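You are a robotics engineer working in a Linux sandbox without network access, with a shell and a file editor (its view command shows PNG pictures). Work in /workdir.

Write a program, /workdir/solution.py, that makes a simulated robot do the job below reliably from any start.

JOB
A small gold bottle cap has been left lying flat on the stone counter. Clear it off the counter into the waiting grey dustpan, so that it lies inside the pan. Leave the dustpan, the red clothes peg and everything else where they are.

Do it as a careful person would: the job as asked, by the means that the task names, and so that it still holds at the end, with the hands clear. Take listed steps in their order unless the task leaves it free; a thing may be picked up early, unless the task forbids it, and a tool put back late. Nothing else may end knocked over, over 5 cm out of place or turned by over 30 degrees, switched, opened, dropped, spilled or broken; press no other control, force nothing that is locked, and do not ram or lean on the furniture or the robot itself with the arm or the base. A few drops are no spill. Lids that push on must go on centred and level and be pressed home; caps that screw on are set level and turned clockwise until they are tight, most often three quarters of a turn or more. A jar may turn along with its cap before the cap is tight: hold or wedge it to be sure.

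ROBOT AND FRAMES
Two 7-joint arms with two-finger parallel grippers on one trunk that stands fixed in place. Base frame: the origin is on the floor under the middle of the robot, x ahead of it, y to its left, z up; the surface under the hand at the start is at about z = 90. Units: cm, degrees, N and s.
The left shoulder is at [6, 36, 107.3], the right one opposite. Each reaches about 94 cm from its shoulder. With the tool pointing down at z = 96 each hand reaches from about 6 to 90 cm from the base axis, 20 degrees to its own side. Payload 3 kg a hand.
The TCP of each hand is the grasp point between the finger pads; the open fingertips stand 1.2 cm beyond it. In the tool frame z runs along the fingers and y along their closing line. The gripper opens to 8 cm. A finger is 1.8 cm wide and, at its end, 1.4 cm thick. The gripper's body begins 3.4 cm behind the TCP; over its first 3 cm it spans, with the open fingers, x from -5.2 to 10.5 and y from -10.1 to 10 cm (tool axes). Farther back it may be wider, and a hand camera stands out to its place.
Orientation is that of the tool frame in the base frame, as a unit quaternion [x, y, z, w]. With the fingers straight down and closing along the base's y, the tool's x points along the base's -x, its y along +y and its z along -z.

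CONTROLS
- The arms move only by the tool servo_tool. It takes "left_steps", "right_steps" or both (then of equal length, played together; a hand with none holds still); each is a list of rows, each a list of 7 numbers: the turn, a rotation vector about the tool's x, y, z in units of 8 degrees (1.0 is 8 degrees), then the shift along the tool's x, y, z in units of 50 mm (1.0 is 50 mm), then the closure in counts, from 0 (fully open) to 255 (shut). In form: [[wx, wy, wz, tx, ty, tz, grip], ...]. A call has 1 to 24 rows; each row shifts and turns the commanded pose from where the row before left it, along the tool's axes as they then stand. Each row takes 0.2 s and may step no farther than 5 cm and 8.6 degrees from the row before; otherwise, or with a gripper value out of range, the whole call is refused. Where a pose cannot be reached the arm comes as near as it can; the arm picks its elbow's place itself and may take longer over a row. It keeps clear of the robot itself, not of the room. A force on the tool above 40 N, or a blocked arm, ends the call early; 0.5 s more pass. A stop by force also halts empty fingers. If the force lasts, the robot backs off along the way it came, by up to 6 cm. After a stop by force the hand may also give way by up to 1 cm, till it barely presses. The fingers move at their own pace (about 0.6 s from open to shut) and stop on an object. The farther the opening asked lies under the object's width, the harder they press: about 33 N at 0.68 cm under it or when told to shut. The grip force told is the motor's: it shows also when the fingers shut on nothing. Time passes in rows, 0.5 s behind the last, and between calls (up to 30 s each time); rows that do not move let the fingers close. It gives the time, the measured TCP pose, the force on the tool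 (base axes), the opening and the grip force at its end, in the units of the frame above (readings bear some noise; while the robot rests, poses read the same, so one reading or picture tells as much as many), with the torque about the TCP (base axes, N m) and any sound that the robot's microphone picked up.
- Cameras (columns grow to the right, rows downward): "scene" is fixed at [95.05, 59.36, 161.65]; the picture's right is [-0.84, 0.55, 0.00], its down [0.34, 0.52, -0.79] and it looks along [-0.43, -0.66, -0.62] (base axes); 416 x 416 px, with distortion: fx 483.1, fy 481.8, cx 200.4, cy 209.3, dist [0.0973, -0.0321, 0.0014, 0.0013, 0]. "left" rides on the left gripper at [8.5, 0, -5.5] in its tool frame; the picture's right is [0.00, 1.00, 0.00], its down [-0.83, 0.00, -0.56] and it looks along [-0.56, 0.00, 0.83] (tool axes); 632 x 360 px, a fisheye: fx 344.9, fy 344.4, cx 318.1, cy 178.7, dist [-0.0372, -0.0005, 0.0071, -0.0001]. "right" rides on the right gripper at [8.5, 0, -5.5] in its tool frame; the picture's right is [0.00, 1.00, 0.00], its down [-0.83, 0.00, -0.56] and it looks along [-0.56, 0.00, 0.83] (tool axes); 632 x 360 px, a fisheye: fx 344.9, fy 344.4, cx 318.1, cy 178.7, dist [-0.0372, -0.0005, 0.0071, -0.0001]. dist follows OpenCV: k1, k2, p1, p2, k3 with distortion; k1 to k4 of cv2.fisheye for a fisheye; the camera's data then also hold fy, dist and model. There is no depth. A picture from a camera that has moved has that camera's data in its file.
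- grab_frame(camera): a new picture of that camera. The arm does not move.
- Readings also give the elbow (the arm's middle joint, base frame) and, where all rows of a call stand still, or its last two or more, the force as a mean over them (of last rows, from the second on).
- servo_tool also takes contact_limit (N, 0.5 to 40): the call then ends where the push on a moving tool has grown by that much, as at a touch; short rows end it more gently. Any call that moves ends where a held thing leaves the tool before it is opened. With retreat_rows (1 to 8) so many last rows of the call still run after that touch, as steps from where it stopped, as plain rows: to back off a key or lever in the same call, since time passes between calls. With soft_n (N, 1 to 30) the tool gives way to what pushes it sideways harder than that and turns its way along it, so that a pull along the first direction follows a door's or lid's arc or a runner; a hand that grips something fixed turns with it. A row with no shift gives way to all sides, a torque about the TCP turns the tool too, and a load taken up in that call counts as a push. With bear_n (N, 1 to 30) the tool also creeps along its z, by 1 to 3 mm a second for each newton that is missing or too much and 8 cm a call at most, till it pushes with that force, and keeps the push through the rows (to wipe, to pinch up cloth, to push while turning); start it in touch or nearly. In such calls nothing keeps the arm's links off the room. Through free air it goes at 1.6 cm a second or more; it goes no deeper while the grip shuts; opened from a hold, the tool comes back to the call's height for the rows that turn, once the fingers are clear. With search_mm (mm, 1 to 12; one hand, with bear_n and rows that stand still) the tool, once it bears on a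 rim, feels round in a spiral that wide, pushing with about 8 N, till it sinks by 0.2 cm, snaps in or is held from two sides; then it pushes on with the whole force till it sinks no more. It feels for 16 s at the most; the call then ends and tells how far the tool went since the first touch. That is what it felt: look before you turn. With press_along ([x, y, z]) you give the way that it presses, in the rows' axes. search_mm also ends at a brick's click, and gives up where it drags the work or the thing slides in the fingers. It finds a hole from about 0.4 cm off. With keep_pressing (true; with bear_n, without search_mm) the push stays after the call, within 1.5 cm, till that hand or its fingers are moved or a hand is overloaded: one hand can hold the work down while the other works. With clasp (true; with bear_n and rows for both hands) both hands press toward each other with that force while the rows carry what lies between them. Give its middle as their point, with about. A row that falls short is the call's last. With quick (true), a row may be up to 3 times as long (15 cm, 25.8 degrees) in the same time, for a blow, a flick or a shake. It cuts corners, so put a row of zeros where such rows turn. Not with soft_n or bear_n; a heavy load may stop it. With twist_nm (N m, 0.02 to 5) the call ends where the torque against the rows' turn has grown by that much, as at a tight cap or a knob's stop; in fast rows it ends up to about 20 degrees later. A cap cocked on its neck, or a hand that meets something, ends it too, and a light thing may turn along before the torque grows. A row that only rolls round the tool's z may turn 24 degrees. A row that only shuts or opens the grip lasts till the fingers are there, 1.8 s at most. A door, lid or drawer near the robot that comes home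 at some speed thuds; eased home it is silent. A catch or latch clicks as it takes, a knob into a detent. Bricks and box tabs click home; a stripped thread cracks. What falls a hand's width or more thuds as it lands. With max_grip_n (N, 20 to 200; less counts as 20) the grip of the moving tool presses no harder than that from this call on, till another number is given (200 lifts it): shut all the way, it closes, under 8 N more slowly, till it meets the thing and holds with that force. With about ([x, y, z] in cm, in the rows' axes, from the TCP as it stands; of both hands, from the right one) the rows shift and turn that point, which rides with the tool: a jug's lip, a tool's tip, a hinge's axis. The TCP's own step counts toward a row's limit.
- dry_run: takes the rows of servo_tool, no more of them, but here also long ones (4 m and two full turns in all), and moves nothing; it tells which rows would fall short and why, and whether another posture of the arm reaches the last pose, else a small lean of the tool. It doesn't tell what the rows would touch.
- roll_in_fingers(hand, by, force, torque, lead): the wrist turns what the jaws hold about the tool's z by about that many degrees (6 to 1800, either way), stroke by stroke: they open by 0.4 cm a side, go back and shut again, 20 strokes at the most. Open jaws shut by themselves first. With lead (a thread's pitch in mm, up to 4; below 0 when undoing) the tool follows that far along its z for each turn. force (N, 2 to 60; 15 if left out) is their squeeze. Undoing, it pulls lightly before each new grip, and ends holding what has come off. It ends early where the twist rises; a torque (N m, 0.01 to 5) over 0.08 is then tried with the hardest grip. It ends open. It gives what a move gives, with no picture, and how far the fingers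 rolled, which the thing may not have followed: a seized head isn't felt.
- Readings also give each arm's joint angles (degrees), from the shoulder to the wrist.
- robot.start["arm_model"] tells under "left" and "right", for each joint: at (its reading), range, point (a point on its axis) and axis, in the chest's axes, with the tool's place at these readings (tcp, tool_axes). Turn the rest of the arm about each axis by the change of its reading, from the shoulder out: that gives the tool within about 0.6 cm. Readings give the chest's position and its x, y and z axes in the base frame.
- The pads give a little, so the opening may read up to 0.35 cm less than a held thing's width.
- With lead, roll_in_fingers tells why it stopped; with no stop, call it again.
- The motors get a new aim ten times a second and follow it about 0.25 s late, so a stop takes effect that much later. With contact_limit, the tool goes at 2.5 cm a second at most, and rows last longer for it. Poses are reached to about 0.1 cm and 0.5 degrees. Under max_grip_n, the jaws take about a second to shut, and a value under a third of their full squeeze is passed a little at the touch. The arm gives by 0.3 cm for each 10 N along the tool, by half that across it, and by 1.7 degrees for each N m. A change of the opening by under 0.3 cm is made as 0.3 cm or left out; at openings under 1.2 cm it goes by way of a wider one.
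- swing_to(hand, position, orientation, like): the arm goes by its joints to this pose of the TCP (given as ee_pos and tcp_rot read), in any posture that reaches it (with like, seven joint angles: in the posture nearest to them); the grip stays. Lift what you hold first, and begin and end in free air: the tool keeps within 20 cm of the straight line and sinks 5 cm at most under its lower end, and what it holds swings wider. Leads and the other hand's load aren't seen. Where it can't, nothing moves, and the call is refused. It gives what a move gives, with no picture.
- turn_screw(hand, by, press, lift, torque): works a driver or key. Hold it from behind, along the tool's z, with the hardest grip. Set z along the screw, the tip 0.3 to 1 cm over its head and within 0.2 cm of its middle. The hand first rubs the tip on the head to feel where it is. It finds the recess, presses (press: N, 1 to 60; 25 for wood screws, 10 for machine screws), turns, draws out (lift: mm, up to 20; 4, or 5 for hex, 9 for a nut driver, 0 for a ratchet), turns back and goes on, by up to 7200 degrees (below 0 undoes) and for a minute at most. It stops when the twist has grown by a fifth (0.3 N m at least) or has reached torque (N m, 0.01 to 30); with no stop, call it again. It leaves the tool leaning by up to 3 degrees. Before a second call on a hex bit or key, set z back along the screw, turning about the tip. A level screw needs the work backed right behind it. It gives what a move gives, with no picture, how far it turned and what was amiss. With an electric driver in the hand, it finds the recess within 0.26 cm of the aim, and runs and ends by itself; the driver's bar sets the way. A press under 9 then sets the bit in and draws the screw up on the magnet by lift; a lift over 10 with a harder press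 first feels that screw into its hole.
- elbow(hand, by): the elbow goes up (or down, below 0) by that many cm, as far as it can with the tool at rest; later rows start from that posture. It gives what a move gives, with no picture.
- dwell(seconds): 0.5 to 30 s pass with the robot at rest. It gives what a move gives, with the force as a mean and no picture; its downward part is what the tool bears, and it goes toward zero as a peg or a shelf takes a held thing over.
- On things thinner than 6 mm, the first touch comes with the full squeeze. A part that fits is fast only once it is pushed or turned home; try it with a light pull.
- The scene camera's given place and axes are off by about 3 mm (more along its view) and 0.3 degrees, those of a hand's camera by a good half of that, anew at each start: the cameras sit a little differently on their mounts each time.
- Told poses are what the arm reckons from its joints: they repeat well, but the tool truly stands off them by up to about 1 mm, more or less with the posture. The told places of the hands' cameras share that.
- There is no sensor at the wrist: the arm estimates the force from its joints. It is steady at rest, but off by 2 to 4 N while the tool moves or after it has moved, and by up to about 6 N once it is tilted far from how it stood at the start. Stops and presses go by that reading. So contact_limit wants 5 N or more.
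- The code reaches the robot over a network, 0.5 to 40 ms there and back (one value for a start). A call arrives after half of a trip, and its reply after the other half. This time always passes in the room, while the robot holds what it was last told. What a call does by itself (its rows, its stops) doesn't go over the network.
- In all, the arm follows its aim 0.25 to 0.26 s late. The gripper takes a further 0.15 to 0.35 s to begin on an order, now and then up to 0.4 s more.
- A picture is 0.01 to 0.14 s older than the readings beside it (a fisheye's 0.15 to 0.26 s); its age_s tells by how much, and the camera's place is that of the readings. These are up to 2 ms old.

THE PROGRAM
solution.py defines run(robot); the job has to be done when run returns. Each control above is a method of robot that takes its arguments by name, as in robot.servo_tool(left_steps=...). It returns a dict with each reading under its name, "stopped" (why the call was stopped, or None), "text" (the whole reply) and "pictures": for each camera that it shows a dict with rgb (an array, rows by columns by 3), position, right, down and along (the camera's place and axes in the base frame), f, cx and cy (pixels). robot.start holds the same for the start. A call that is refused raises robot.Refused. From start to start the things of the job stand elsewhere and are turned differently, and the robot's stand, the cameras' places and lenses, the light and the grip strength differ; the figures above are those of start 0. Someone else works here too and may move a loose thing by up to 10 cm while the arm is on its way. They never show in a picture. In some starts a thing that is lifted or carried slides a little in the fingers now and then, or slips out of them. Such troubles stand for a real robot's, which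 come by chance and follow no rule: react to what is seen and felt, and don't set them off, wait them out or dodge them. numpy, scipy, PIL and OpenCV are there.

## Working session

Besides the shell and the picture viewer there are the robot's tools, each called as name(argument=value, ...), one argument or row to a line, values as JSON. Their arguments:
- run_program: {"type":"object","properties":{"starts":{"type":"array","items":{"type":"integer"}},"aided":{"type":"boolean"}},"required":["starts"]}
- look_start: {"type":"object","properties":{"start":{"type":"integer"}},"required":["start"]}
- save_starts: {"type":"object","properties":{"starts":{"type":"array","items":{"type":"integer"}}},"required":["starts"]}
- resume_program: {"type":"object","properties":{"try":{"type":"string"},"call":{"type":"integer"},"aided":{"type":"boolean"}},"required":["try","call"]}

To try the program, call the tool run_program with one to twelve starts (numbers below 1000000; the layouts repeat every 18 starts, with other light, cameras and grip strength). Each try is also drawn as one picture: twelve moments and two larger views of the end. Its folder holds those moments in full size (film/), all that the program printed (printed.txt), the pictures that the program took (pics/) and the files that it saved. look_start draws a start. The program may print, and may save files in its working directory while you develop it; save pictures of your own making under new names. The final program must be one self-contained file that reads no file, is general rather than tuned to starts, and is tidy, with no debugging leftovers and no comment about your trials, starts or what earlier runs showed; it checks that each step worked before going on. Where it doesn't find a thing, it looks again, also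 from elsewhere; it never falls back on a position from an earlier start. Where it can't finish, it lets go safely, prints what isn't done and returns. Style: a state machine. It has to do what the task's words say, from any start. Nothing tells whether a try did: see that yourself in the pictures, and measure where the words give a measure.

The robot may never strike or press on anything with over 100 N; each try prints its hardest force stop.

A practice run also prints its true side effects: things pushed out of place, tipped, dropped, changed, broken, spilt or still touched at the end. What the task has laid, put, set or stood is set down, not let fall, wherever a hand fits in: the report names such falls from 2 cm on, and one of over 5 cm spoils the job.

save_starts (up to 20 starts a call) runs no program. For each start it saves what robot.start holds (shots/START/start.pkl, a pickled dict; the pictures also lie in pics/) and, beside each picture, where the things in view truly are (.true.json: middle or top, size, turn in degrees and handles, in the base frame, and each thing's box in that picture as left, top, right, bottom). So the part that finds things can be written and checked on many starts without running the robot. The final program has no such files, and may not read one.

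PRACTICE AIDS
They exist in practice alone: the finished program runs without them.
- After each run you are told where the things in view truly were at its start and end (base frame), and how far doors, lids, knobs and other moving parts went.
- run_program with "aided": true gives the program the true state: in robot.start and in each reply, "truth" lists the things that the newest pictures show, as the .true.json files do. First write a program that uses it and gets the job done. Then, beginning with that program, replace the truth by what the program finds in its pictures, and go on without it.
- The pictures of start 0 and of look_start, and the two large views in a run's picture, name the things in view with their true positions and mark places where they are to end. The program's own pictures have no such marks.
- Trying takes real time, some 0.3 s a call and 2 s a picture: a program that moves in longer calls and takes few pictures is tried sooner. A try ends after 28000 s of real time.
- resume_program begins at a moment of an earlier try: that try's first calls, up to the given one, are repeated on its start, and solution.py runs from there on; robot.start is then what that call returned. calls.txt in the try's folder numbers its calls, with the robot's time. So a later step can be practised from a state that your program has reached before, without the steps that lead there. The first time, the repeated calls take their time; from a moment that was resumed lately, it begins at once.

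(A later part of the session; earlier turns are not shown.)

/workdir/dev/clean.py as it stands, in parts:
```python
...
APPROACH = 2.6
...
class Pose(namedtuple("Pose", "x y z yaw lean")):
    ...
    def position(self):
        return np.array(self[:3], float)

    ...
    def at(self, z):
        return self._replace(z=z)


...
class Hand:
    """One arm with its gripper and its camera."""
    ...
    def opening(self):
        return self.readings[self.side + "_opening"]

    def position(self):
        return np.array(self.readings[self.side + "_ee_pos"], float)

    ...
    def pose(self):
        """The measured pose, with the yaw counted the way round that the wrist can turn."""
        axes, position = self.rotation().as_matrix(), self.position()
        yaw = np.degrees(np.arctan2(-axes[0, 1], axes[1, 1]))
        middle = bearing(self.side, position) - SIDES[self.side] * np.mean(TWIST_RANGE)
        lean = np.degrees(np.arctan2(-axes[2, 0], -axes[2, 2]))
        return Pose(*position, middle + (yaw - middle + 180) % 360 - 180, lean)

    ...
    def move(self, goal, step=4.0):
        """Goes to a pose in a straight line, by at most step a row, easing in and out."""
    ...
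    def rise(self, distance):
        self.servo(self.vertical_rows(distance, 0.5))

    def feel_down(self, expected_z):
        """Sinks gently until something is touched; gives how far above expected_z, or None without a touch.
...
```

run_program(
  starts=[4,5,11,12,13,14,15,16,17],
)

```text
start 4: the program ran to its end; ended at 40 s after 29 calls; force stops 0; side effects: none; picture: runs/015_start4/film.png
truly, at the start (base frame, cm): crown cap middle [39.7, 15.2, 90.3], turned -154.0 degrees; dustpan middle [65.9, -15.4, 93.2], turned -178.0 degrees; peg jaw middle [44.5, 18.4, 90.5], turned to -0.0 degrees (shut 0.0, open 18.0); clothes peg middle [45.6, 18.2, 90.5], turned -90.0 degrees
truly, at the end (base frame, cm): crown cap middle [61.6, -15.2, 90.7], turned -154.0 degrees; dustpan middle [65.9, -15.4, 93.2], turned -178.0 degrees; peg jaw middle [44.5, 18.4, 90.5], turned to -0.0 degrees (shut 0.0, open 18.0); clothes peg middle [45.6, 18.2, 90.5], turned -90.0 degrees; wiping cloth middle [61.4, 55.0, 90.1], its own corners [[56.6, 65.1, 90.1], [56.4, 45.3, 90.1], [56.9, 45.0, 90.3], [56.7, 64.9, 90.4]], 53% lying open
truly, parts that move: peg jaw turns from 0 (shut) to 18 (open) degrees: -0 at the start, -0 to -0 on the way, -0 at the end
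[4.2] begin -> choose_hand r at=[ 59.1 -26.5 113.    0.   -0. ] o=8.0 cap=[39.24 14.8 ] uv=[ 25.3 -31.5] pan=[  65.44  -15.95 -178.32]
[4.2] choose_hand -> aim r at=[ 59.1 -26.5 113.    0.   -0. ] o=8.0 cap=[39.24 14.8 ] uv=[ 25.3 -31.5] pan=[  65.44  -15.95 -178.32]
[10.9] aim -> grasp r at=[ 39.1  14.8 104.   56.7  -0.1] o=8.0 cap=[39.36 15.19] uv=[ 25.16 -31.89] pan=[  65.44  -15.95 -178.32]
    offset [0.12 0.22]
    touch early 0.02
    offset [0.13 0.01]
    pinch True 0.0 3.14 18.1
[24.0] grasp -> carry r at=[39.6 15.4 99.2  1.9 -0.1] o=3.14 cap=[39.49 15.41] uv=[ 25.03 -32.11] pan=[  65.44  -15.95 -178.32]
[27.9] carry -> place r at=[ 58.2 -16.1  99.8   1.1   0.3] o=3.14 cap=[39.49 15.41] uv=[ 24.74 -31.7 ] pan=[  65.73  -15.05 -177.22]
    touch early -0.0
[38.6] place -> check r at=[ 61.4 -15.2  99.6   1.7  -0.3] o=4.85 cap=[39.49 15.41] uv=[ 24.74 -31.7 ] pan=[  65.73  -15.05 -177.22]
[40.3] check -> None r at=[ 54.  -18.  113.   20.4   0.2] o=4.85 cap=[ 61.51 -15.13] uv=[ 4.09 -0.49] pan=[  65.61  -15.49 -178.32]
Done: the cap lies in the dustpan.

start 5: the program ran to its end; ended at 42 s after 29 calls; force stops 0; side effects: none; picture: runs/015_start5/film.png
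truly, at the start (base frame, cm): crown cap middle [33.3, -6.2, 90.3], turned 132.0 degrees; dustpan middle [74.1, -6.1, 93.2], turned 104.0 degrees; peg jaw middle [38.5, 18.2, 90.5], turned to -0.0 degrees (shut 0.0, open 18.0); clothes peg middle [39.6, 18.0, 90.5], turned -90.0 degrees
truly, at the end (base frame, cm): crown cap middle [72.5, -1.3, 90.7], turned 112.0 degrees; dustpan middle [74.1, -6.1, 93.2], turned 104.0 degrees; wiping cloth middle [51.4, 45.0, 90.1], its own corners [[46.6, 55.1, 90.1], [46.4, 35.3, 90.1], [46.9, 35.0, 90.3], [46.7, 54.9, 90.4]], 53% lying open; peg jaw middle [38.5, 18.2, 90.5], turned to -0.0 degrees (shut 0.0, open 18.0); clothes peg middle [39.6, 18.0, 90.5], turned -90.0 degrees; milk jug middle [60.7, 44.0, 96.0], turned 0.0 degrees; strawberry middle [57.5, 61.4, 91.7], turned -91.0 degrees; cutlery tub middle [99.8, -16.0, 99.8], turned -94.0 degrees; fruit dish middle [59.0, 61.0, 92.1], turned -90.0 degrees; strawberry middle [60.7, 61.0, 92.0], turned -90.0 degrees; spatula middle [101.9, 2.8, 91.8], turned -14.0 degrees
truly, parts that move: peg jaw turns from 0 (shut) to 18 (open) degrees: -0 at the start, -0 to -0 on the way, -0 at the end
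[3.5] begin -> choose_hand r at=[ 57.4 -37.4 113.1   0.   -0. ] o=8.0 cap=[33.21 -6.44] uv=[10.09 39.81] pan=[ 74.27  -6.35 104.35]
[3.5] choose_hand -> aim r at=[ 57.4 -37.4 113.1   0.   -0. ] o=8.0 cap=[33.21 -6.44] uv=[10.09 39.81] pan=[ 74.27  -6.35 104.35]
[10.2] aim -> grasp r at=[ 33.1  -6.5 104.   47.6  -0.1] o=8.0 cap=[33.33 -6.17] uv=[10.31 39.62] pan=[ 74.27  -6.35 104.35]
    offset [-0.23 -0.03]
    touch early 0.07
    offset [ 0.08 -0.07]
    pinch True -0.01 3.13 20.9
[24.1] grasp -> carry r at=[ 33.1  -6.3  99.4 -52.4   0.1] o=3.13 cap=[33.1 -6.2] uv=[10.34 39.85] pan=[ 74.27  -6.35 104.35]
[28.1] carry -> place r at=[ 72.6   0.6  99.5 -73.4  -0. ] o=3.13 cap=[33.1 -6.2] uv=[ 8.87 39.5 ] pan=[ 73.58  -6.3  102.52]
    touch early 0.07
[38.4] place -> check r at=[ 72.5  -1.2  99.6 -72.3  -0. ] o=4.83 cap=[33.1 -6.2] uv=[ 8.87 39.5 ] pan=[ 73.58  -6.3  102.52]
[42.1] check -> None r at=[ 65.4  -5.7 113.   26.9   0.2] o=4.83 cap=[72.73 -1.28] uv=[5.2  0.23] pan=[ 74.26  -6.25 104.62]
Done: the cap lies in the dustpan.

start 11: the program ran to its end; ended at 51 s after 38 calls; force stops 1, the hardest at 40 N; side effects: none; picture: runs/015_start11/film.png
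truly, at the start (base frame, cm): crown cap middle [38.3, -17.1, 90.3], turned -160.0 degrees; dustpan middle [59.0, -0.6, 93.2], turned -107.0 degrees; clothes peg middle [38.5, 13.0, 90.5], turned -90.0 degrees; peg jaw middle [37.4, 13.2, 90.5], turned to -0.0 degrees (shut 0.0, open 18.0); milk jug middle [60.7, 39.0, 96.0], turned 0.0 degrees; wiping cloth middle [51.4, 40.0, 90.1], its own corners [[46.6, 50.1, 90.1], [46.4, 30.3, 90.1], [46.9, 30.0, 90.3], [46.7, 49.9, 90.4]], 53% lying open
truly, at the end (base frame, cm): crown cap middle [57.6, -4.6, 90.7], turned -160.0 degrees; dustpan middle [59.0, -0.6, 93.2], turned -107.0 degrees; wiping cloth middle [51.4, 40.0, 90.1], its own corners [[46.6, 50.1, 90.1], [46.4, 30.3, 90.1], [46.9, 30.0, 90.3], [46.7, 49.9, 90.4]], 53% lying open; clothes peg middle [38.5, 13.0, 90.5], turned -90.0 degrees; peg jaw middle [37.4, 13.2, 90.5], turned to -0.0 degrees (shut 0.0, open 18.0); strawberry middle [57.5, 56.4, 91.7], turned -91.0 degrees; milk jug middle [60.7, 39.0, 96.0], turned 0.0 degrees; fruit dish middle [59.0, 56.0, 92.1], turned -90.0 degrees; strawberry middle [60.7, 56.0, 92.0], turned -90.0 degrees; pestle middle [57.0, 73.0, 97.0], turned -90.0 degrees
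truly, parts that move: peg jaw turns from 0 (shut) to 18 (open) degrees: -0 at the start, -0 to -0 on the way, -0 at the end
[3.7] begin -> choose_hand r at=[ 49.4 -30.4 113.    0.   -0. ] o=8.0 cap=[ 38.4  -16.78] uv=[ 21.96 -14.85] pan=[  59.17   -0.3  -107.5 ]
[3.7] choose_hand -> aim r at=[ 49.4 -30.4 113.    0.   -0. ] o=8.0 cap=[ 38.4  -16.78] uv=[ 21.96 -14.85] pan=[  59.17   -0.3  -107.5 ]
[10.2] aim -> grasp r at=[ 38.4 -16.8 104.   30.7  -0. ] o=8.0 cap=[ 38.16 -17.21] uv=[ 21.77 -14.93] pan=[  58.68   -0.61 -106.58]
    offset [0.15 0.09]
    touch early 0.03
    offset [0.03 0.04]
    pinch True -0.01 3.12 21.9
[22.1] grasp -> carry r at=[ 38.3 -17.1  99.4  71.6  -0.2] o=3.12 cap=[ 38.31 -17.13] uv=[ 21.64 -14.81] pan=[  58.68   -0.61 -106.58]
[25.1] carry -> place r at=[56.7 -7.6 99.6 72.2 -0.3] o=3.12 cap=[ 38.31 -17.13] uv=[ 21.65 -15.01] pan=[  58.88   -0.67 -106.6 ]
    touch early 0.17
    stop at 32.9 [57.71 -4.68 91.62] 3.12
place was cut short: stopped in row 1 (right hand): the force on the tool passed its limit at 40 N (the readings are from after the stop); the commanded pose is now the measured one
[35.9] recover -> carry r at=[57.6 -4.7 99.6 74.6  0.4] o=3.12 cap=[ 38.31 -17.13] uv=[ 21.65 -15.01] pan=[  58.88   -0.67 -106.6 ]
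[37.7] carry -> place r at=[56.9 -7.6 99.6 74.6 -0.1] o=3.12 cap=[ 38.31 -17.13] uv=[ 21.81 -14.95] pan=[  58.91   -0.55 -106.75]
    touch early 0.04
[48.7] place -> check r at=[57.6 -4.6 99.6 72.2  0.2] o=4.83 cap=[ 38.31 -17.13] uv=[ 21.81 -14.95] pan=[  58.91   -0.55 -106.75]
[50.8] check -> None r at=[ 50.8  -8.7 113.   31.3   0. ] o=4.83 cap=[57.59 -4.46] uv=[4.07 0.03] pan=[  58.75   -0.57 -107.08]
Done: the cap lies in the dustpan.

start 12: the program ran to its end; ended at 42 s after 29 calls; force stops 0; side effects: none; picture: runs/015_start12/film.png
truly, at the start (base frame, cm): crown cap middle [33.0, -6.8, 90.3], turned -18.0 degrees; dustpan middle [59.8, -10.2, 93.2], turned 43.0 degrees; peg jaw middle [34.5, 15.1, 90.5], turned to -0.0 degrees (shut 0.0, open 18.0); clothes peg middle [35.6, 14.9, 90.5], turned -90.0 degrees
truly, at the end (base frame, cm): crown cap middle [62.3, -7.2, 90.7], turned 3.0 degrees; dustpan middle [59.8, -10.2, 93.2], turned 43.0 degrees; clothes peg middle [35.6, 14.9, 90.5], turned -90.0 degrees; peg jaw middle [34.5, 15.1, 90.5], turned to -0.0 degrees (shut 0.0, open 18.0)
truly, parts that move: peg jaw turns from 0 (shut) to 18 (open) degrees: -0 at the start, -0 to -0 on the way, -0 at the end
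[4.1] begin -> choose_hand r at=[ 52.6 -34.9 113.    0.   -0. ] o=8.0 cap=[32.52 -5.98] uv=[-17.29  20.95] pan=[59.44 -9.59 42.83]
[2.6] choose_hand -> aim l at=[ 31.6  11.4 113.    0.1   0. ] o=8.0 cap=[32.52 -5.98] uv=[-17.29  20.95] pan=[59.44 -9.59 42.83]
[9.7] aim -> grasp l at=[ 32.4  -6.  104.  -57.8   0. ] o=8.0 cap=[32.61 -6.82] uv=[-16.54  19.68] pan=[ 58.11 -10.09  42.62]
    offset [0.41 0.09]
    touch early 0.05
    offset [0.1  0.05]
    pinch True -0.01 3.15 15.6
[23.5] grasp -> carry l at=[  33.    -6.7   99.4 -159.     0.2] o=3.15 cap=[33.02 -6.73] uv=[-16.18  19.47] pan=[ 58.11 -10.09  42.62]
[27.8] carry -> place l at=[  63.5   -5.2   99.5 -138.4    0.3] o=3.15 cap=[33.02 -6.73] uv=[-17.25  19.96] pan=[59.2  -9.98 42.1 ]
    touch early -0.0
[38.1] place -> check l at=[  62.3   -7.1   99.6 -138.5   -0.1] o=4.85 cap=[33.02 -6.73] uv=[-17.25  19.96] pan=[59.2  -9.98 42.1 ]
[41.8] check -> None l at=[ 56.   -2.2 112.9 -36.8   0.7] o=4.85 cap=[62.27 -7.45] uv=[4.2  0.27] pan=[ 59.36 -10.5   42.7 ]
Done: the cap lies in the dustpan.

start 13: the program ran to its end; ended at 37 s after 28 calls; force stops 0; side effects: none; picture: runs/015_start13/film.png
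truly, at the start (base frame, cm): crown cap middle [31.6, -17.7, 90.3], turned -163.0 degrees; dustpan middle [59.1, -25.6, 93.2], turned 135.0 degrees; clothes peg middle [35.6, 1.7, 90.5], turned -90.0 degrees; peg jaw middle [34.5, 1.9, 90.5], turned to -0.0 degrees (shut 0.0, open 18.0); milk jug middle [60.7, 34.0, 96.0], turned 0.0 degrees
truly, at the end (base frame, cm): crown cap middle [55.9, -23.0, 90.7], turned -163.0 degrees; dustpan middle [59.1, -25.6, 93.2], turned 135.0 degrees; clothes peg middle [35.6, 1.7, 90.5], turned -90.0 degrees; peg jaw middle [34.5, 1.9, 90.5], turned to -0.0 degrees (shut 0.0, open 18.0)
truly, parts that move: peg jaw turns from 0 (shut) to 18 (open) degrees: -0 at the start, -0 to -0 on the way, -0 at the end
[3.8] begin -> choose_hand r at=[ 49.1 -47.8 112.9   0.   -0.1] o=8.01 cap=[ 31.52 -17.54] uv=[24.77 14.02] pan=[ 58.85 -25.5  134.25]
[1.9] choose_hand -> aim l at=[ 48.5  -2.3 113.    0.   -0. ] o=8.01 cap=[ 31.52 -17.54] uv=[24.77 14.02] pan=[ 58.85 -25.5  134.25]
[9.4] aim -> grasp l at=[ 31.5 -17.5 104.  -64.5  -0.1] o=8.01 cap=[ 31.34 -17.43] uv=[24.51 13.76] pan=[ 58.15 -25.89 133.18]
    offset [-0.11 -0.08]
    touch early -0.03
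    offset [ 0.03 -0.07]
    pinch True 0.0 3.15 17.1
[21.4] grasp -> carry l at=[ 31.2 -17.6  99.4 -45.3   0.3] o=3.15 cap=[ 31.23 -17.51] uv=[24.53 13.9 ] pan=[ 58.15 -25.89 133.18]
[24.3] carry -> place l at=[ 53.2 -20.6  99.6 -46.    0.3] o=3.15 cap=[ 31.23 -17.51] uv=[24.8  14.19] pan=[ 58.55 -25.89 133.18]
    touch early -0.06
[35.6] place -> check l at=[ 55.6 -22.8  99.6 -46.1  -0.3] o=4.83 cap=[ 31.23 -17.51] uv=[24.8  14.19] pan=[ 58.55 -25.89 133.18]
[37.4] check -> None l at=[ 50.4 -16.7 112.9 -50.1   0.3] o=4.83 cap=[ 55.54 -23.15] uv=[3.96 0.39] pan=[ 58.56 -25.74 133.68]
Done: the cap lies in the dustpan.

start 14: the program ran to its end; ended at 70 s after 57 calls; force stops 0; side effects: none; picture: runs/015_start14/film.png
truly, at the start (base frame, cm): crown cap middle [37.6, 11.0, 90.3], turned -156.0 degrees; dustpan middle [71.1, 0.2, 93.2], turned -80.0 degrees; peg jaw middle [34.5, 32.7, 90.5], turned to -0.0 degrees (shut 0.0, open 18.0); clothes peg middle [35.6, 32.5, 90.5], turned -90.0 degrees
truly, at the end (base frame, cm): crown cap middle [71.5, -3.9, 90.7], turned 160.0 degrees; dustpan middle [71.1, 0.2, 93.2], turned -80.0 degrees; peg jaw middle [34.5, 32.7, 90.5], turned to -0.0 degrees (shut 0.0, open 18.0); clothes peg middle [35.6, 32.5, 90.5], turned -90.0 degrees; wiping cloth middle [51.4, 55.0, 90.1], its own corners [[46.6, 65.1, 90.1], [46.4, 45.3, 90.1], [46.9, 45.0, 90.3], [46.7, 64.9, 90.4]], 53% lying open; milk jug middle [60.7, 54.0, 96.0], turned 0.0 degrees; cutlery tub middle [99.8, -6.0, 99.8], turned -94.0 degrees; strawberry middle [57.5, 71.4, 91.7], turned -91.0 degrees; fruit dish middle [59.0, 71.0, 92.1], turned -90.0 degrees
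truly, parts that move: peg jaw turns from 0 (shut) to 18 (open) degrees: -0 at the start, -0 to -0 on the way, -0 at the end
[3.8] begin -> choose_hand r at=[ 55.1 -13.6 113.   -0.1  -0.1] o=8.0 cap=[37.18 12.01] uv=[-16.54 -31.17] pan=[ 70.73   1.05 -80.15]
[3.8] choose_hand -> aim r at=[ 55.1 -13.6 113.   -0.1  -0.1] o=8.0 cap=[37.18 12.01] uv=[-16.54 -31.17] pan=[ 70.73   1.05 -80.15]
[9.8] aim -> grasp r at=[ 37.1  12.1 104.   57.1  -0.1] o=8.0 cap=[37.49 11.04] uv=[-15.53 -31.04] pan=[ 70.73   1.05 -80.15]
    offset None
[13.8] grasp -> aim r at=[ 37.5  11.   93.7 100.   -0.1] o=4.8 cap=[37.49 11.04] uv=[-15.53 -31.04] pan=[ 70.73   1.05 -80.15]
[17.4] aim -> search r at=[ 37.5  11.1 104.   56.5   0.3] o=4.8 cap=[37.49 11.04] uv=[-15.53 -31.04] pan=[ 70.73   1.05 -80.15]
[18.9] search -> choose_hand r at=[ 37.5  11.  113.   56.6   0.2] o=4.8 cap=[34.64  5.53] uv=[-10.58 -34.79] pan=[ 70.73   1.05 -80.15]
[18.9] choose_hand -> aim r at=[ 37.5  11.  113.   56.6   0.2] o=4.8 cap=[34.64  5.53] uv=[-10.58 -34.79] pan=[ 70.73   1.05 -80.15]
[21.6] aim -> grasp r at=[ 34.6   5.5 104.1  55.    0.1] o=4.8 cap=[34.96  4.56] uv=[ -9.58 -34.64] pan=[ 70.73   1.05 -80.15]
    offset [ 0.02 -0.07]
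    touch early -0.01
    offset [-0.07  0.03]
    pinch False 0.16 3.04 19.6
[34.5] grasp -> aim r at=[ 35.    4.6  91.5 101.4  -0. ] o=4.77 cap=[34.99  4.5 ] uv=[ -9.51 -34.63] pan=[ 70.73   1.05 -80.15]
[38.4] aim -> grasp r at=[ 35.    4.5 104.   54.6  -0. ] o=4.77 cap=[34.98  4.53] uv=[ -9.54 -34.62] pan=[ 70.73   1.05 -80.15]
    offset [ 0.08 -0.14]
    touch early 0.0
    offset [-0.04 -0.  ]
    pinch True 0.0 3.14 19.8
[52.2] grasp -> carry r at=[ 35.    4.4  99.4 140.2  -0.1] o=3.14 cap=[35.06  4.39] uv=[ -9.39 -34.57] pan=[ 70.73   1.05 -80.15]
[56.1] carry -> place r at=[ 72.   -5.9  99.6 100.9   0. ] o=3.14 cap=[35.06  4.39] uv=[-10.89 -34.15] pan=[ 70.66   0.17 -79.08]
    touch early -0.02
[67.0] place -> check r at=[71.6 -4.1 99.6 99.4 -0.1] o=4.83 cap=[35.06  4.39] uv=[-10.89 -34.15] pan=[ 70.66   0.17 -79.08]
[70.0] check -> None r at=[ 64.3  -7.5 113.   25.5  -0.2] o=4.83 cap=[71.64 -3.84] uv=[ 4.07 -0.15] pan=[ 71.05   0.19 -79.5 ]
Done: the cap lies in the dustpan.

start 15: the program ran to its end; ended at 42 s after 28 calls; force stops 0; side effects: none; picture: runs/015_start15/film.png
truly, at the start (base frame, cm): crown cap middle [42.7, 14.9, 90.3], turned 60.0 degrees; dustpan middle [71.5, -7.7, 93.2], turned 137.0 degrees; peg jaw middle [36.4, 23.2, 90.5], turned to -0.0 degrees (shut 0.0, open 18.0); clothes peg middle [37.5, 23.0, 90.5], turned -90.0 degrees
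truly, at the end (base frame, cm): crown cap middle [68.1, -4.9, 90.7], turned 59.0 degrees; dustpan middle [71.5, -7.7, 93.2], turned 137.0 degrees; peg jaw middle [36.4, 23.2, 90.5], turned to -0.0 degrees (shut 0.0, open 18.0); clothes peg middle [37.5, 23.0, 90.5], turned -90.0 degrees; wiping cloth middle [56.4, 50.0, 90.1], its own corners [[51.6, 60.1, 90.1], [51.4, 40.2, 90.1], [51.9, 40.0, 90.3], [51.7, 59.9, 90.4]], 53% lying open; milk jug middle [65.7, 49.0, 96.0], turned 0.0 degrees; strawberry middle [62.5, 66.3, 91.7], turned -91.0 degrees
truly, parts that move: peg jaw turns from 0 (shut) to 18 (open) degrees: -0 at the start, -0 to -0 on the way, -0 at the end
[3.9] begin -> choose_hand r at=[ 60.8 -20.9 113.    0.1  -0.1] o=8.01 cap=[42.12 14.67] uv=[36.62  2.78] pan=[ 71.04  -7.98 137.6 ]
[3.9] choose_hand -> aim r at=[ 60.8 -20.9 113.    0.1  -0.1] o=8.01 cap=[42.12 14.67] uv=[36.62  2.78] pan=[ 71.04  -7.98 137.6 ]
[10.2] aim -> grasp r at=[ 42.1  14.7 103.9  54.4  -0.1] o=8.01 cap=[42.53 14.67] uv=[36.38  3.26] pan=[ 71.18  -7.98 136.55]
    offset [0.02 0.29]
    touch early 0.0
    offset [ 0.1  -0.12]
    pinch True 0.0 3.15 15.9
[24.7] grasp -> carry r at=[ 42.6  15.   99.1 -42.6  -0.1] o=3.15 cap=[42.54 14.96] uv=[36.56  3.04] pan=[ 71.18  -7.98 136.55]
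[28.1] carry -> place r at=[ 65.9  -3.   99.6 -43.3   0.2] o=3.15 cap=[42.54 14.96] uv=[36.3   2.95] pan=[ 71.11  -7.64 137.  ]
    touch early -0.01
[39.4] place -> check r at=[ 68.   -4.7  99.6 -42.7   0.1] o=4.87 cap=[42.54 14.96] uv=[36.3   2.95] pan=[ 71.11  -7.64 137.  ]
[42.3] check -> None r at=[ 60.8  -8.5 113.   26.8   0.1] o=4.87 cap=[68.05 -4.82] uv=[ 4.29 -0.18] pan=[ 71.08  -7.86 137.27]
Done: the cap lies in the dustpan.

start 16: the program ran to its end; ended at 48 s after 30 calls; force stops 0; side effects: none; picture: runs/015_start16/film.png
truly, at the start (base frame, cm): crown cap middle [43.1, 8.6, 90.3], turned -1.0 degrees; dustpan middle [52.6, -10.8, 93.2], turned -15.0 degrees; peg jaw middle [39.5, 16.2, 90.5], turned to -0.0 degrees (shut 0.0, open 18.0); clothes peg middle [40.6, 16.0, 90.5], turned -90.0 degrees
truly, at the end (base frame, cm): crown cap middle [56.7, -12.0, 90.7], turned -150.0 degrees; dustpan middle [52.6, -10.8, 93.2], turned -15.0 degrees; wiping cloth middle [56.4, 50.0, 90.1], its own corners [[51.6, 60.1, 90.1], [51.4, 40.3, 90.1], [51.9, 40.0, 90.3], [51.7, 59.9, 90.4]], 53% lying open; peg jaw middle [39.5, 16.2, 90.5], turned to -0.0 degrees (shut 0.0, open 18.0); clothes peg middle [40.6, 16.0, 90.5], turned -90.0 degrees; milk jug middle [65.7, 49.0, 96.0], turned 0.0 degrees; strawberry middle [62.5, 66.4, 91.7], turned -91.0 degrees
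truly, parts that move: peg jaw turns from 0 (shut) to 18 (open) degrees: -0 at the start, -0 to -0 on the way, -0 at the end
[4.2] begin -> choose_hand r at=[ 50.1 -29.  113.    0.   -0.1] o=8.0 cap=[43.33  8.31] uv=[-14.16  16.06] pan=[ 52.71 -10.94 -15.43]
[4.2] choose_hand -> aim r at=[ 50.1 -29.  113.    0.   -0.1] o=8.0 cap=[43.33  8.31] uv=[-14.16  16.06] pan=[ 52.71 -10.94 -15.43]
[10.3] aim -> grasp r at=[ 43.3   8.3 104.   50.1  -0. ] o=8.0 cap=[43.22  8.51] uv=[-14.32  16.22] pan=[ 52.71 -10.94 -15.43]
    offset [-0.23  0.02]
    touch early 0.0
    offset [-0.08  0.03]
    pinch True 0.0 3.14 18.6
[24.7] grasp -> carry r at=[ 43.    8.4  99.3 -46.7   0.3] o=3.14 cap=[42.99  8.53] uv=[-14.55  16.18] pan=[ 52.71 -10.94 -15.43]
[33.0] carry -> place r at=[ 59.7 -12.8  99.5 164.8  -0.1] o=3.14 cap=[42.99  8.53] uv=[-13.87  16.73] pan=[ 52.51 -11.01 -13.68]
    touch early -0.03
[43.7] place -> check r at=[ 56.7 -12.   99.6 165.1   0.1] o=4.82 cap=[42.99  8.53] uv=[-13.87  16.73] pan=[ 52.51 -11.01 -13.68]
[48.4] check -> None r at=[ 49.4 -15.5 113.1  25.7   0.1] o=4.82 cap=[ 56.95 -12.16] uv=[ 4.57 -0.24] pan=[ 52.62 -10.7  -15.6 ]
Done: the cap lies in the dustpan.

start 17: the program ran to its end; ended at 40 s after 29 calls; force stops 0; side effects: none; picture: runs/015_start17/film.png
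truly, at the start (base frame, cm): crown cap middle [40.1, -5.9, 90.3], turned -107.0 degrees; dustpan middle [79.0, 16.1, 93.2], turned -164.0 degrees; peg jaw middle [44.5, 27.4, 90.5], turned to -0.0 degrees (shut 0.0, open 18.0); clothes peg middle [45.6, 27.2, 90.5], turned -90.0 degrees
truly, at the end (base frame, cm): crown cap middle [75.3, 14.9, 90.7], turned -106.0 degrees; dustpan middle [79.0, 16.1, 93.2], turned -164.0 degrees; clothes peg middle [45.6, 27.2, 90.5], turned -90.0 degrees; peg jaw middle [44.5, 27.4, 90.5], turned to -0.0 degrees (shut 0.0, open 18.0); milk jug middle [70.7, 49.0, 96.0], turned 0.0 degrees; wiping cloth middle [61.4, 50.0, 90.1], its own corners [[56.6, 60.1, 90.1], [56.4, 40.2, 90.1], [56.9, 40.0, 90.3], [56.7, 59.9, 90.4]], 53% lying open
truly, parts that move: peg jaw turns from 0 (shut) to 18 (open) degrees: -0 at the start, -0 to -0 on the way, -0 at the end
[4.2] begin -> choose_hand r at=[ 54.7 -21.  113.    0.   -0. ] o=8.0 cap=[39.35 -5.89] uv=[43.58 10.56] pan=[  78.37   16.21 -164.1 ]
[2.3] choose_hand -> aim l at=[ 37.4  16.9 113.   -0.1  -0. ] o=8.0 cap=[39.35 -5.89] uv=[43.58 10.56] pan=[  78.37   16.21 -164.1 ]
[9.9] aim -> grasp l at=[ 39.3  -6.  104.  -51.6  -0.2] o=8.0 cap=[39.97 -6.03] uv=[43.03 10.87] pan=[  78.37   16.21 -164.1 ]
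    offset [-0.01  0.07]
    touch early 0.07
    offset [-0.03 -0.02]
    pinch True -0.01 3.16 19.6
[23.7] grasp -> carry l at=[39.9 -6.  99.2 16.  -0. ] o=3.16 cap=[39.95 -5.96] uv=[43.02 10.79] pan=[  78.37   16.21 -164.1 ]
[27.9] carry -> place l at=[71.4 14.3 99.6 16.8 -0.2] o=3.16 cap=[39.95 -5.96] uv=[43.76 10.61] pan=[  79.26   16.01 -164.42]
    touch early 0.04
[38.4] place -> check l at=[75.2 14.9 99.6 16.8  0.3] o=4.84 cap=[39.95 -5.96] uv=[43.76 10.61] pan=[  79.26   16.01 -164.42]
[40.3] check -> None l at=[ 67.5  17.2 113.1 -17.2  -0.1] o=4.84 cap=[75.51 14.79] uv=[3.66 0.15] pan=[  79.     15.91 -164.57]
Done: the cap lies in the dustpan.
```

```bash
cd /workdir; cat runs/015_start11/calls.txt | cut -c1-330; ls runs/015_start11 runs/015_start11/pics
```

```text
1 1.8 s servo_tool
2 3.7 s servo_tool
3 8.2 s servo_tool
4 8.2 s dry_run
5 8.2 s dry_run
6 10.2 s servo_tool
7 10.2 s grab_frame
8 10.4 s dry_run
9 12.6 s servo_tool
10 14.1 s servo_tool
11 14.1 s grab_frame
12 15.3 s servo_tool
13 18.4 s servo_tool
14 18.4 s grab_frame
15 20.0 s servo_tool
16 22.1 s servo_tool
17 22.5 s dry_run
18 22.6 s dry_run
19 25.1 s servo_tool
20 25.1 s grab_frame
21 25.6 s dry_run
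22 27.5 s servo_tool
23 32.3 s servo_tool
24 32.9 s servo_tool
25 34.4 s dwell
26 35.9 s servo_tool
27 36.4 s dry_run
28 36.4 s dry_run
29 37.7 s servo_tool
30 37.7 s grab_frame
31 38.2 s dry_run
32 40.2 s servo_tool
33 44.7 s servo_tool
34 45.4 s servo_tool
35 46.9 s servo_tool
36 48.7 s servo_tool
37 50.8 s servo_tool
38 50.8 s grab_frame
runs/015_start11:
calls.txt
film
film.png
pics
printed.txt
solution.py

runs/015_start11/pics:
000_left.json
000_left.png
000_right.json
000_right.png
000_scene.json
000_scene.png
008_right.json
008_right.png
013_right.json
013_right.png
016_right.json
016_right.png
024_right.json
024_right.png
036_right.json
036_right.png
046_right.json
046_right.png
```

View /workdir/runs/015_start11/film.png

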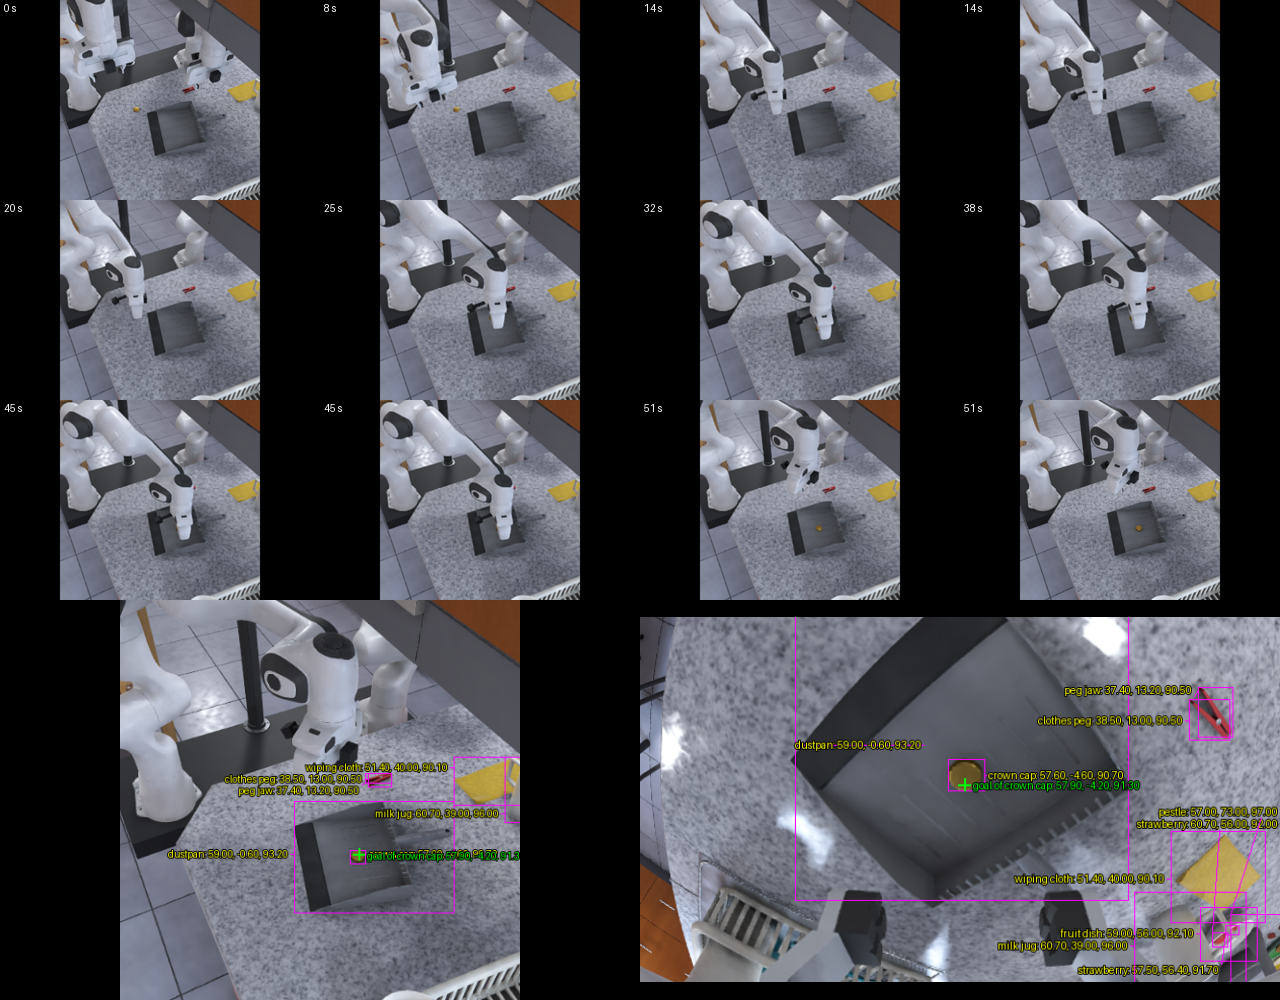

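```bash
cd /workdir; cat > dev/probe_touch.txt <<'EOF'


def run(robot):
    np.set_printoptions(precision=2, suppress=True)
    h = Hand(robot, "right"); h.grip = 255
    def show(tag):
        r = h.readings
        print(tag, r["time"], h.position(), r["right_ft_force"], r["right_moment"], h.opening(), r["stopped"])
    show("start")
    print(robot.start["text"][:900])
    for i in range(3):
        h.readings = robot.dwell(seconds=0.5); show("dwell")
    for k in range(6):
        try:
            h.move(h.pose().at(91.6 + APPROACH), step=1.5)
            e = h.feel_down(91.6); show(f"touch {e}")
            h.rise(0.2); show("rise")
        except Stopped as s:
            show("STOP")
EOF
cat dev/clean.py dev/probe_touch.txt > solution.py
```

```text
(no output)
```

resume_program(
  try="015_start11",
  call=23,
)

```text
start 11: the program ran to its end; ended at 75 s after 21 calls; force stops 2, the hardest at 40 N; side effects: crown cap is still touched; picture: runs/016_start11/film.png
truly, at the start (base frame, cm): crown cap middle [38.3, -17.1, 90.3], turned -160.0 degrees; dustpan middle [59.0, -0.6, 93.2], turned -107.0 degrees; clothes peg middle [38.5, 13.0, 90.5], turned -90.0 degrees; peg jaw middle [37.4, 13.2, 90.5], turned to -0.0 degrees (shut 0.0, open 18.0); milk jug middle [60.7, 39.0, 96.0], turned 0.0 degrees; wiping cloth middle [51.4, 40.0, 90.1], its own corners [[46.6, 50.1, 90.1], [46.4, 30.3, 90.1], [46.9, 30.0, 90.3], [46.7, 49.9, 90.4]], 53% lying open
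truly, at the end (base frame, cm): crown cap middle [57.8, -4.6, 90.9], turned -157.0 degrees; dustpan middle [59.0, -0.6, 93.2], turned -107.0 degrees; clothes peg middle [38.5, 13.0, 90.5], turned -90.0 degrees; peg jaw middle [37.4, 13.2, 90.5], turned to -0.0 degrees (shut 0.0, open 18.0); wiping cloth middle [51.4, 40.0, 90.1], its own corners [[46.6, 50.1, 90.1], [46.4, 30.3, 90.1], [46.9, 30.0, 90.3], [46.7, 49.9, 90.4]], 53% lying open; strawberry middle [57.5, 56.4, 91.7], turned -91.0 degrees; milk jug middle [60.7, 39.0, 96.0], turned 0.0 degrees; fruit dish middle [59.0, 56.0, 92.1], turned -90.0 degrees; strawberry middle [60.7, 56.0, 92.0], turned -90.0 degrees; spatula middle [101.9, -2.2, 91.8], turned -14.0 degrees
truly, parts that move: peg jaw turns from 0 (shut) to 18 (open) degrees: -0 at the start, -0 to -0 on the way, -0 at the end
ht hand): the force on the tool changed by as much as was asked; the commanded pose now lies on the row's line, as far al
dwell 32.9 [57.71 -4.69 91.64] [0.1, -0.1, 1.7] [-0.03, -0.02, 0.22] 3.12 stopped (right hand): the force on the tool passed its limit at 40 N (the readings are from after the stop); the commanded pose is now the measured one
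dwell 33.9 [57.7  -4.68 91.63] [-0.1, -0.4, 1.3] [0.02, 0.04, 0.18] 3.12 None
dwell 34.9 [57.71 -4.71 91.64] [0.0, -0.8, 0.7] [0.15, 0.17, 0.14] 3.12 None
touch 0.04000000000000625 40.4 [57.66 -4.69 91.64] [0.8, -2.0, 0.8] [0.15, 0.21, 0.12] 3.12 stopped in row 18 (right hand): the force on the tool passed its limit at 40 N (the readings are from after the stop); the commanded pose is now the measured one
rise 41.1 [57.71 -4.71 91.85] [0.7, -1.8, 1.6] [0.19, 0.1, 0.05] 3.12 None
touch 0.15000000000000568 47.0 [57.67 -4.66 91.75] [-1.2, -0.7, 1.6] [0.16, -0.07, 0.09] 3.12 stopped in row 21 (right hand): the force on the tool changed by as much as was asked; the commanded pose now lies on the row's line, as far along as the tool got
rise 47.8 [57.69 -4.67 91.8 ] [-0.6, -0.1, 0.2] [-0.23, -0.13, 0.18] 3.12 None
touch 0.020000000000010232 53.6 [57.71 -4.64 91.62] [0.6, -0.1, 2.5] [-0.01, 0.36, 0.16] 3.12 stopped in row 20 (right hand): the force on the tool changed by as much as was asked; the commanded pose now lies on the row's line, as far along as the tool got
rise 54.3 [57.69 -4.65 91.81] [-0.9, -0.8, 1.8] [0.18, 0.04, 0.06] 3.12 None
touch 0.10000000000000853 60.4 [57.73 -4.65 91.7 ] [-0.3, -0.8, 1.5] [0.03, 0.01, 0.12] 3.12 stopped in row 21 (right hand): the force on the tool changed by as much as was asked; the commanded pose now lies on the row's line, as far along as the tool got
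rise 61.1 [57.73 -4.65 91.83] [0.6, -0.1, 0.3] [-0.06, 0.04, 0.0] 3.12 None
touch 0.020000000000010232 67.2 [57.77 -4.61 91.62] [0.6, 0.1, -0.5] [0.03, 0.0, 0.3] 3.12 stopped in row 22 (right hand): the force on the tool changed by as much as was asked; the commanded pose now lies on the row's line, as far along as the tool got
rise 68.0 [57.78 -4.61 91.85] [0.0, -0.9, 1.2] [-0.07, 0.09, -0.06] 3.12 None
touch 0.04000000000000625 73.9 [57.75 -4.6  91.64] [-1.2, -0.2, 0.2] [0.19, -0.13, 0.15] 3.12 stopped in row 20 (right hand): the force on the tool changed by as much as was asked; the commanded pose now lies on the row's line, as far along as the tool got
rise 74.6 [57.78 -4.62 91.83] [-0.3, -2.4, -0.2] [0.2, -0.1, 0.03] 3.12 None
```

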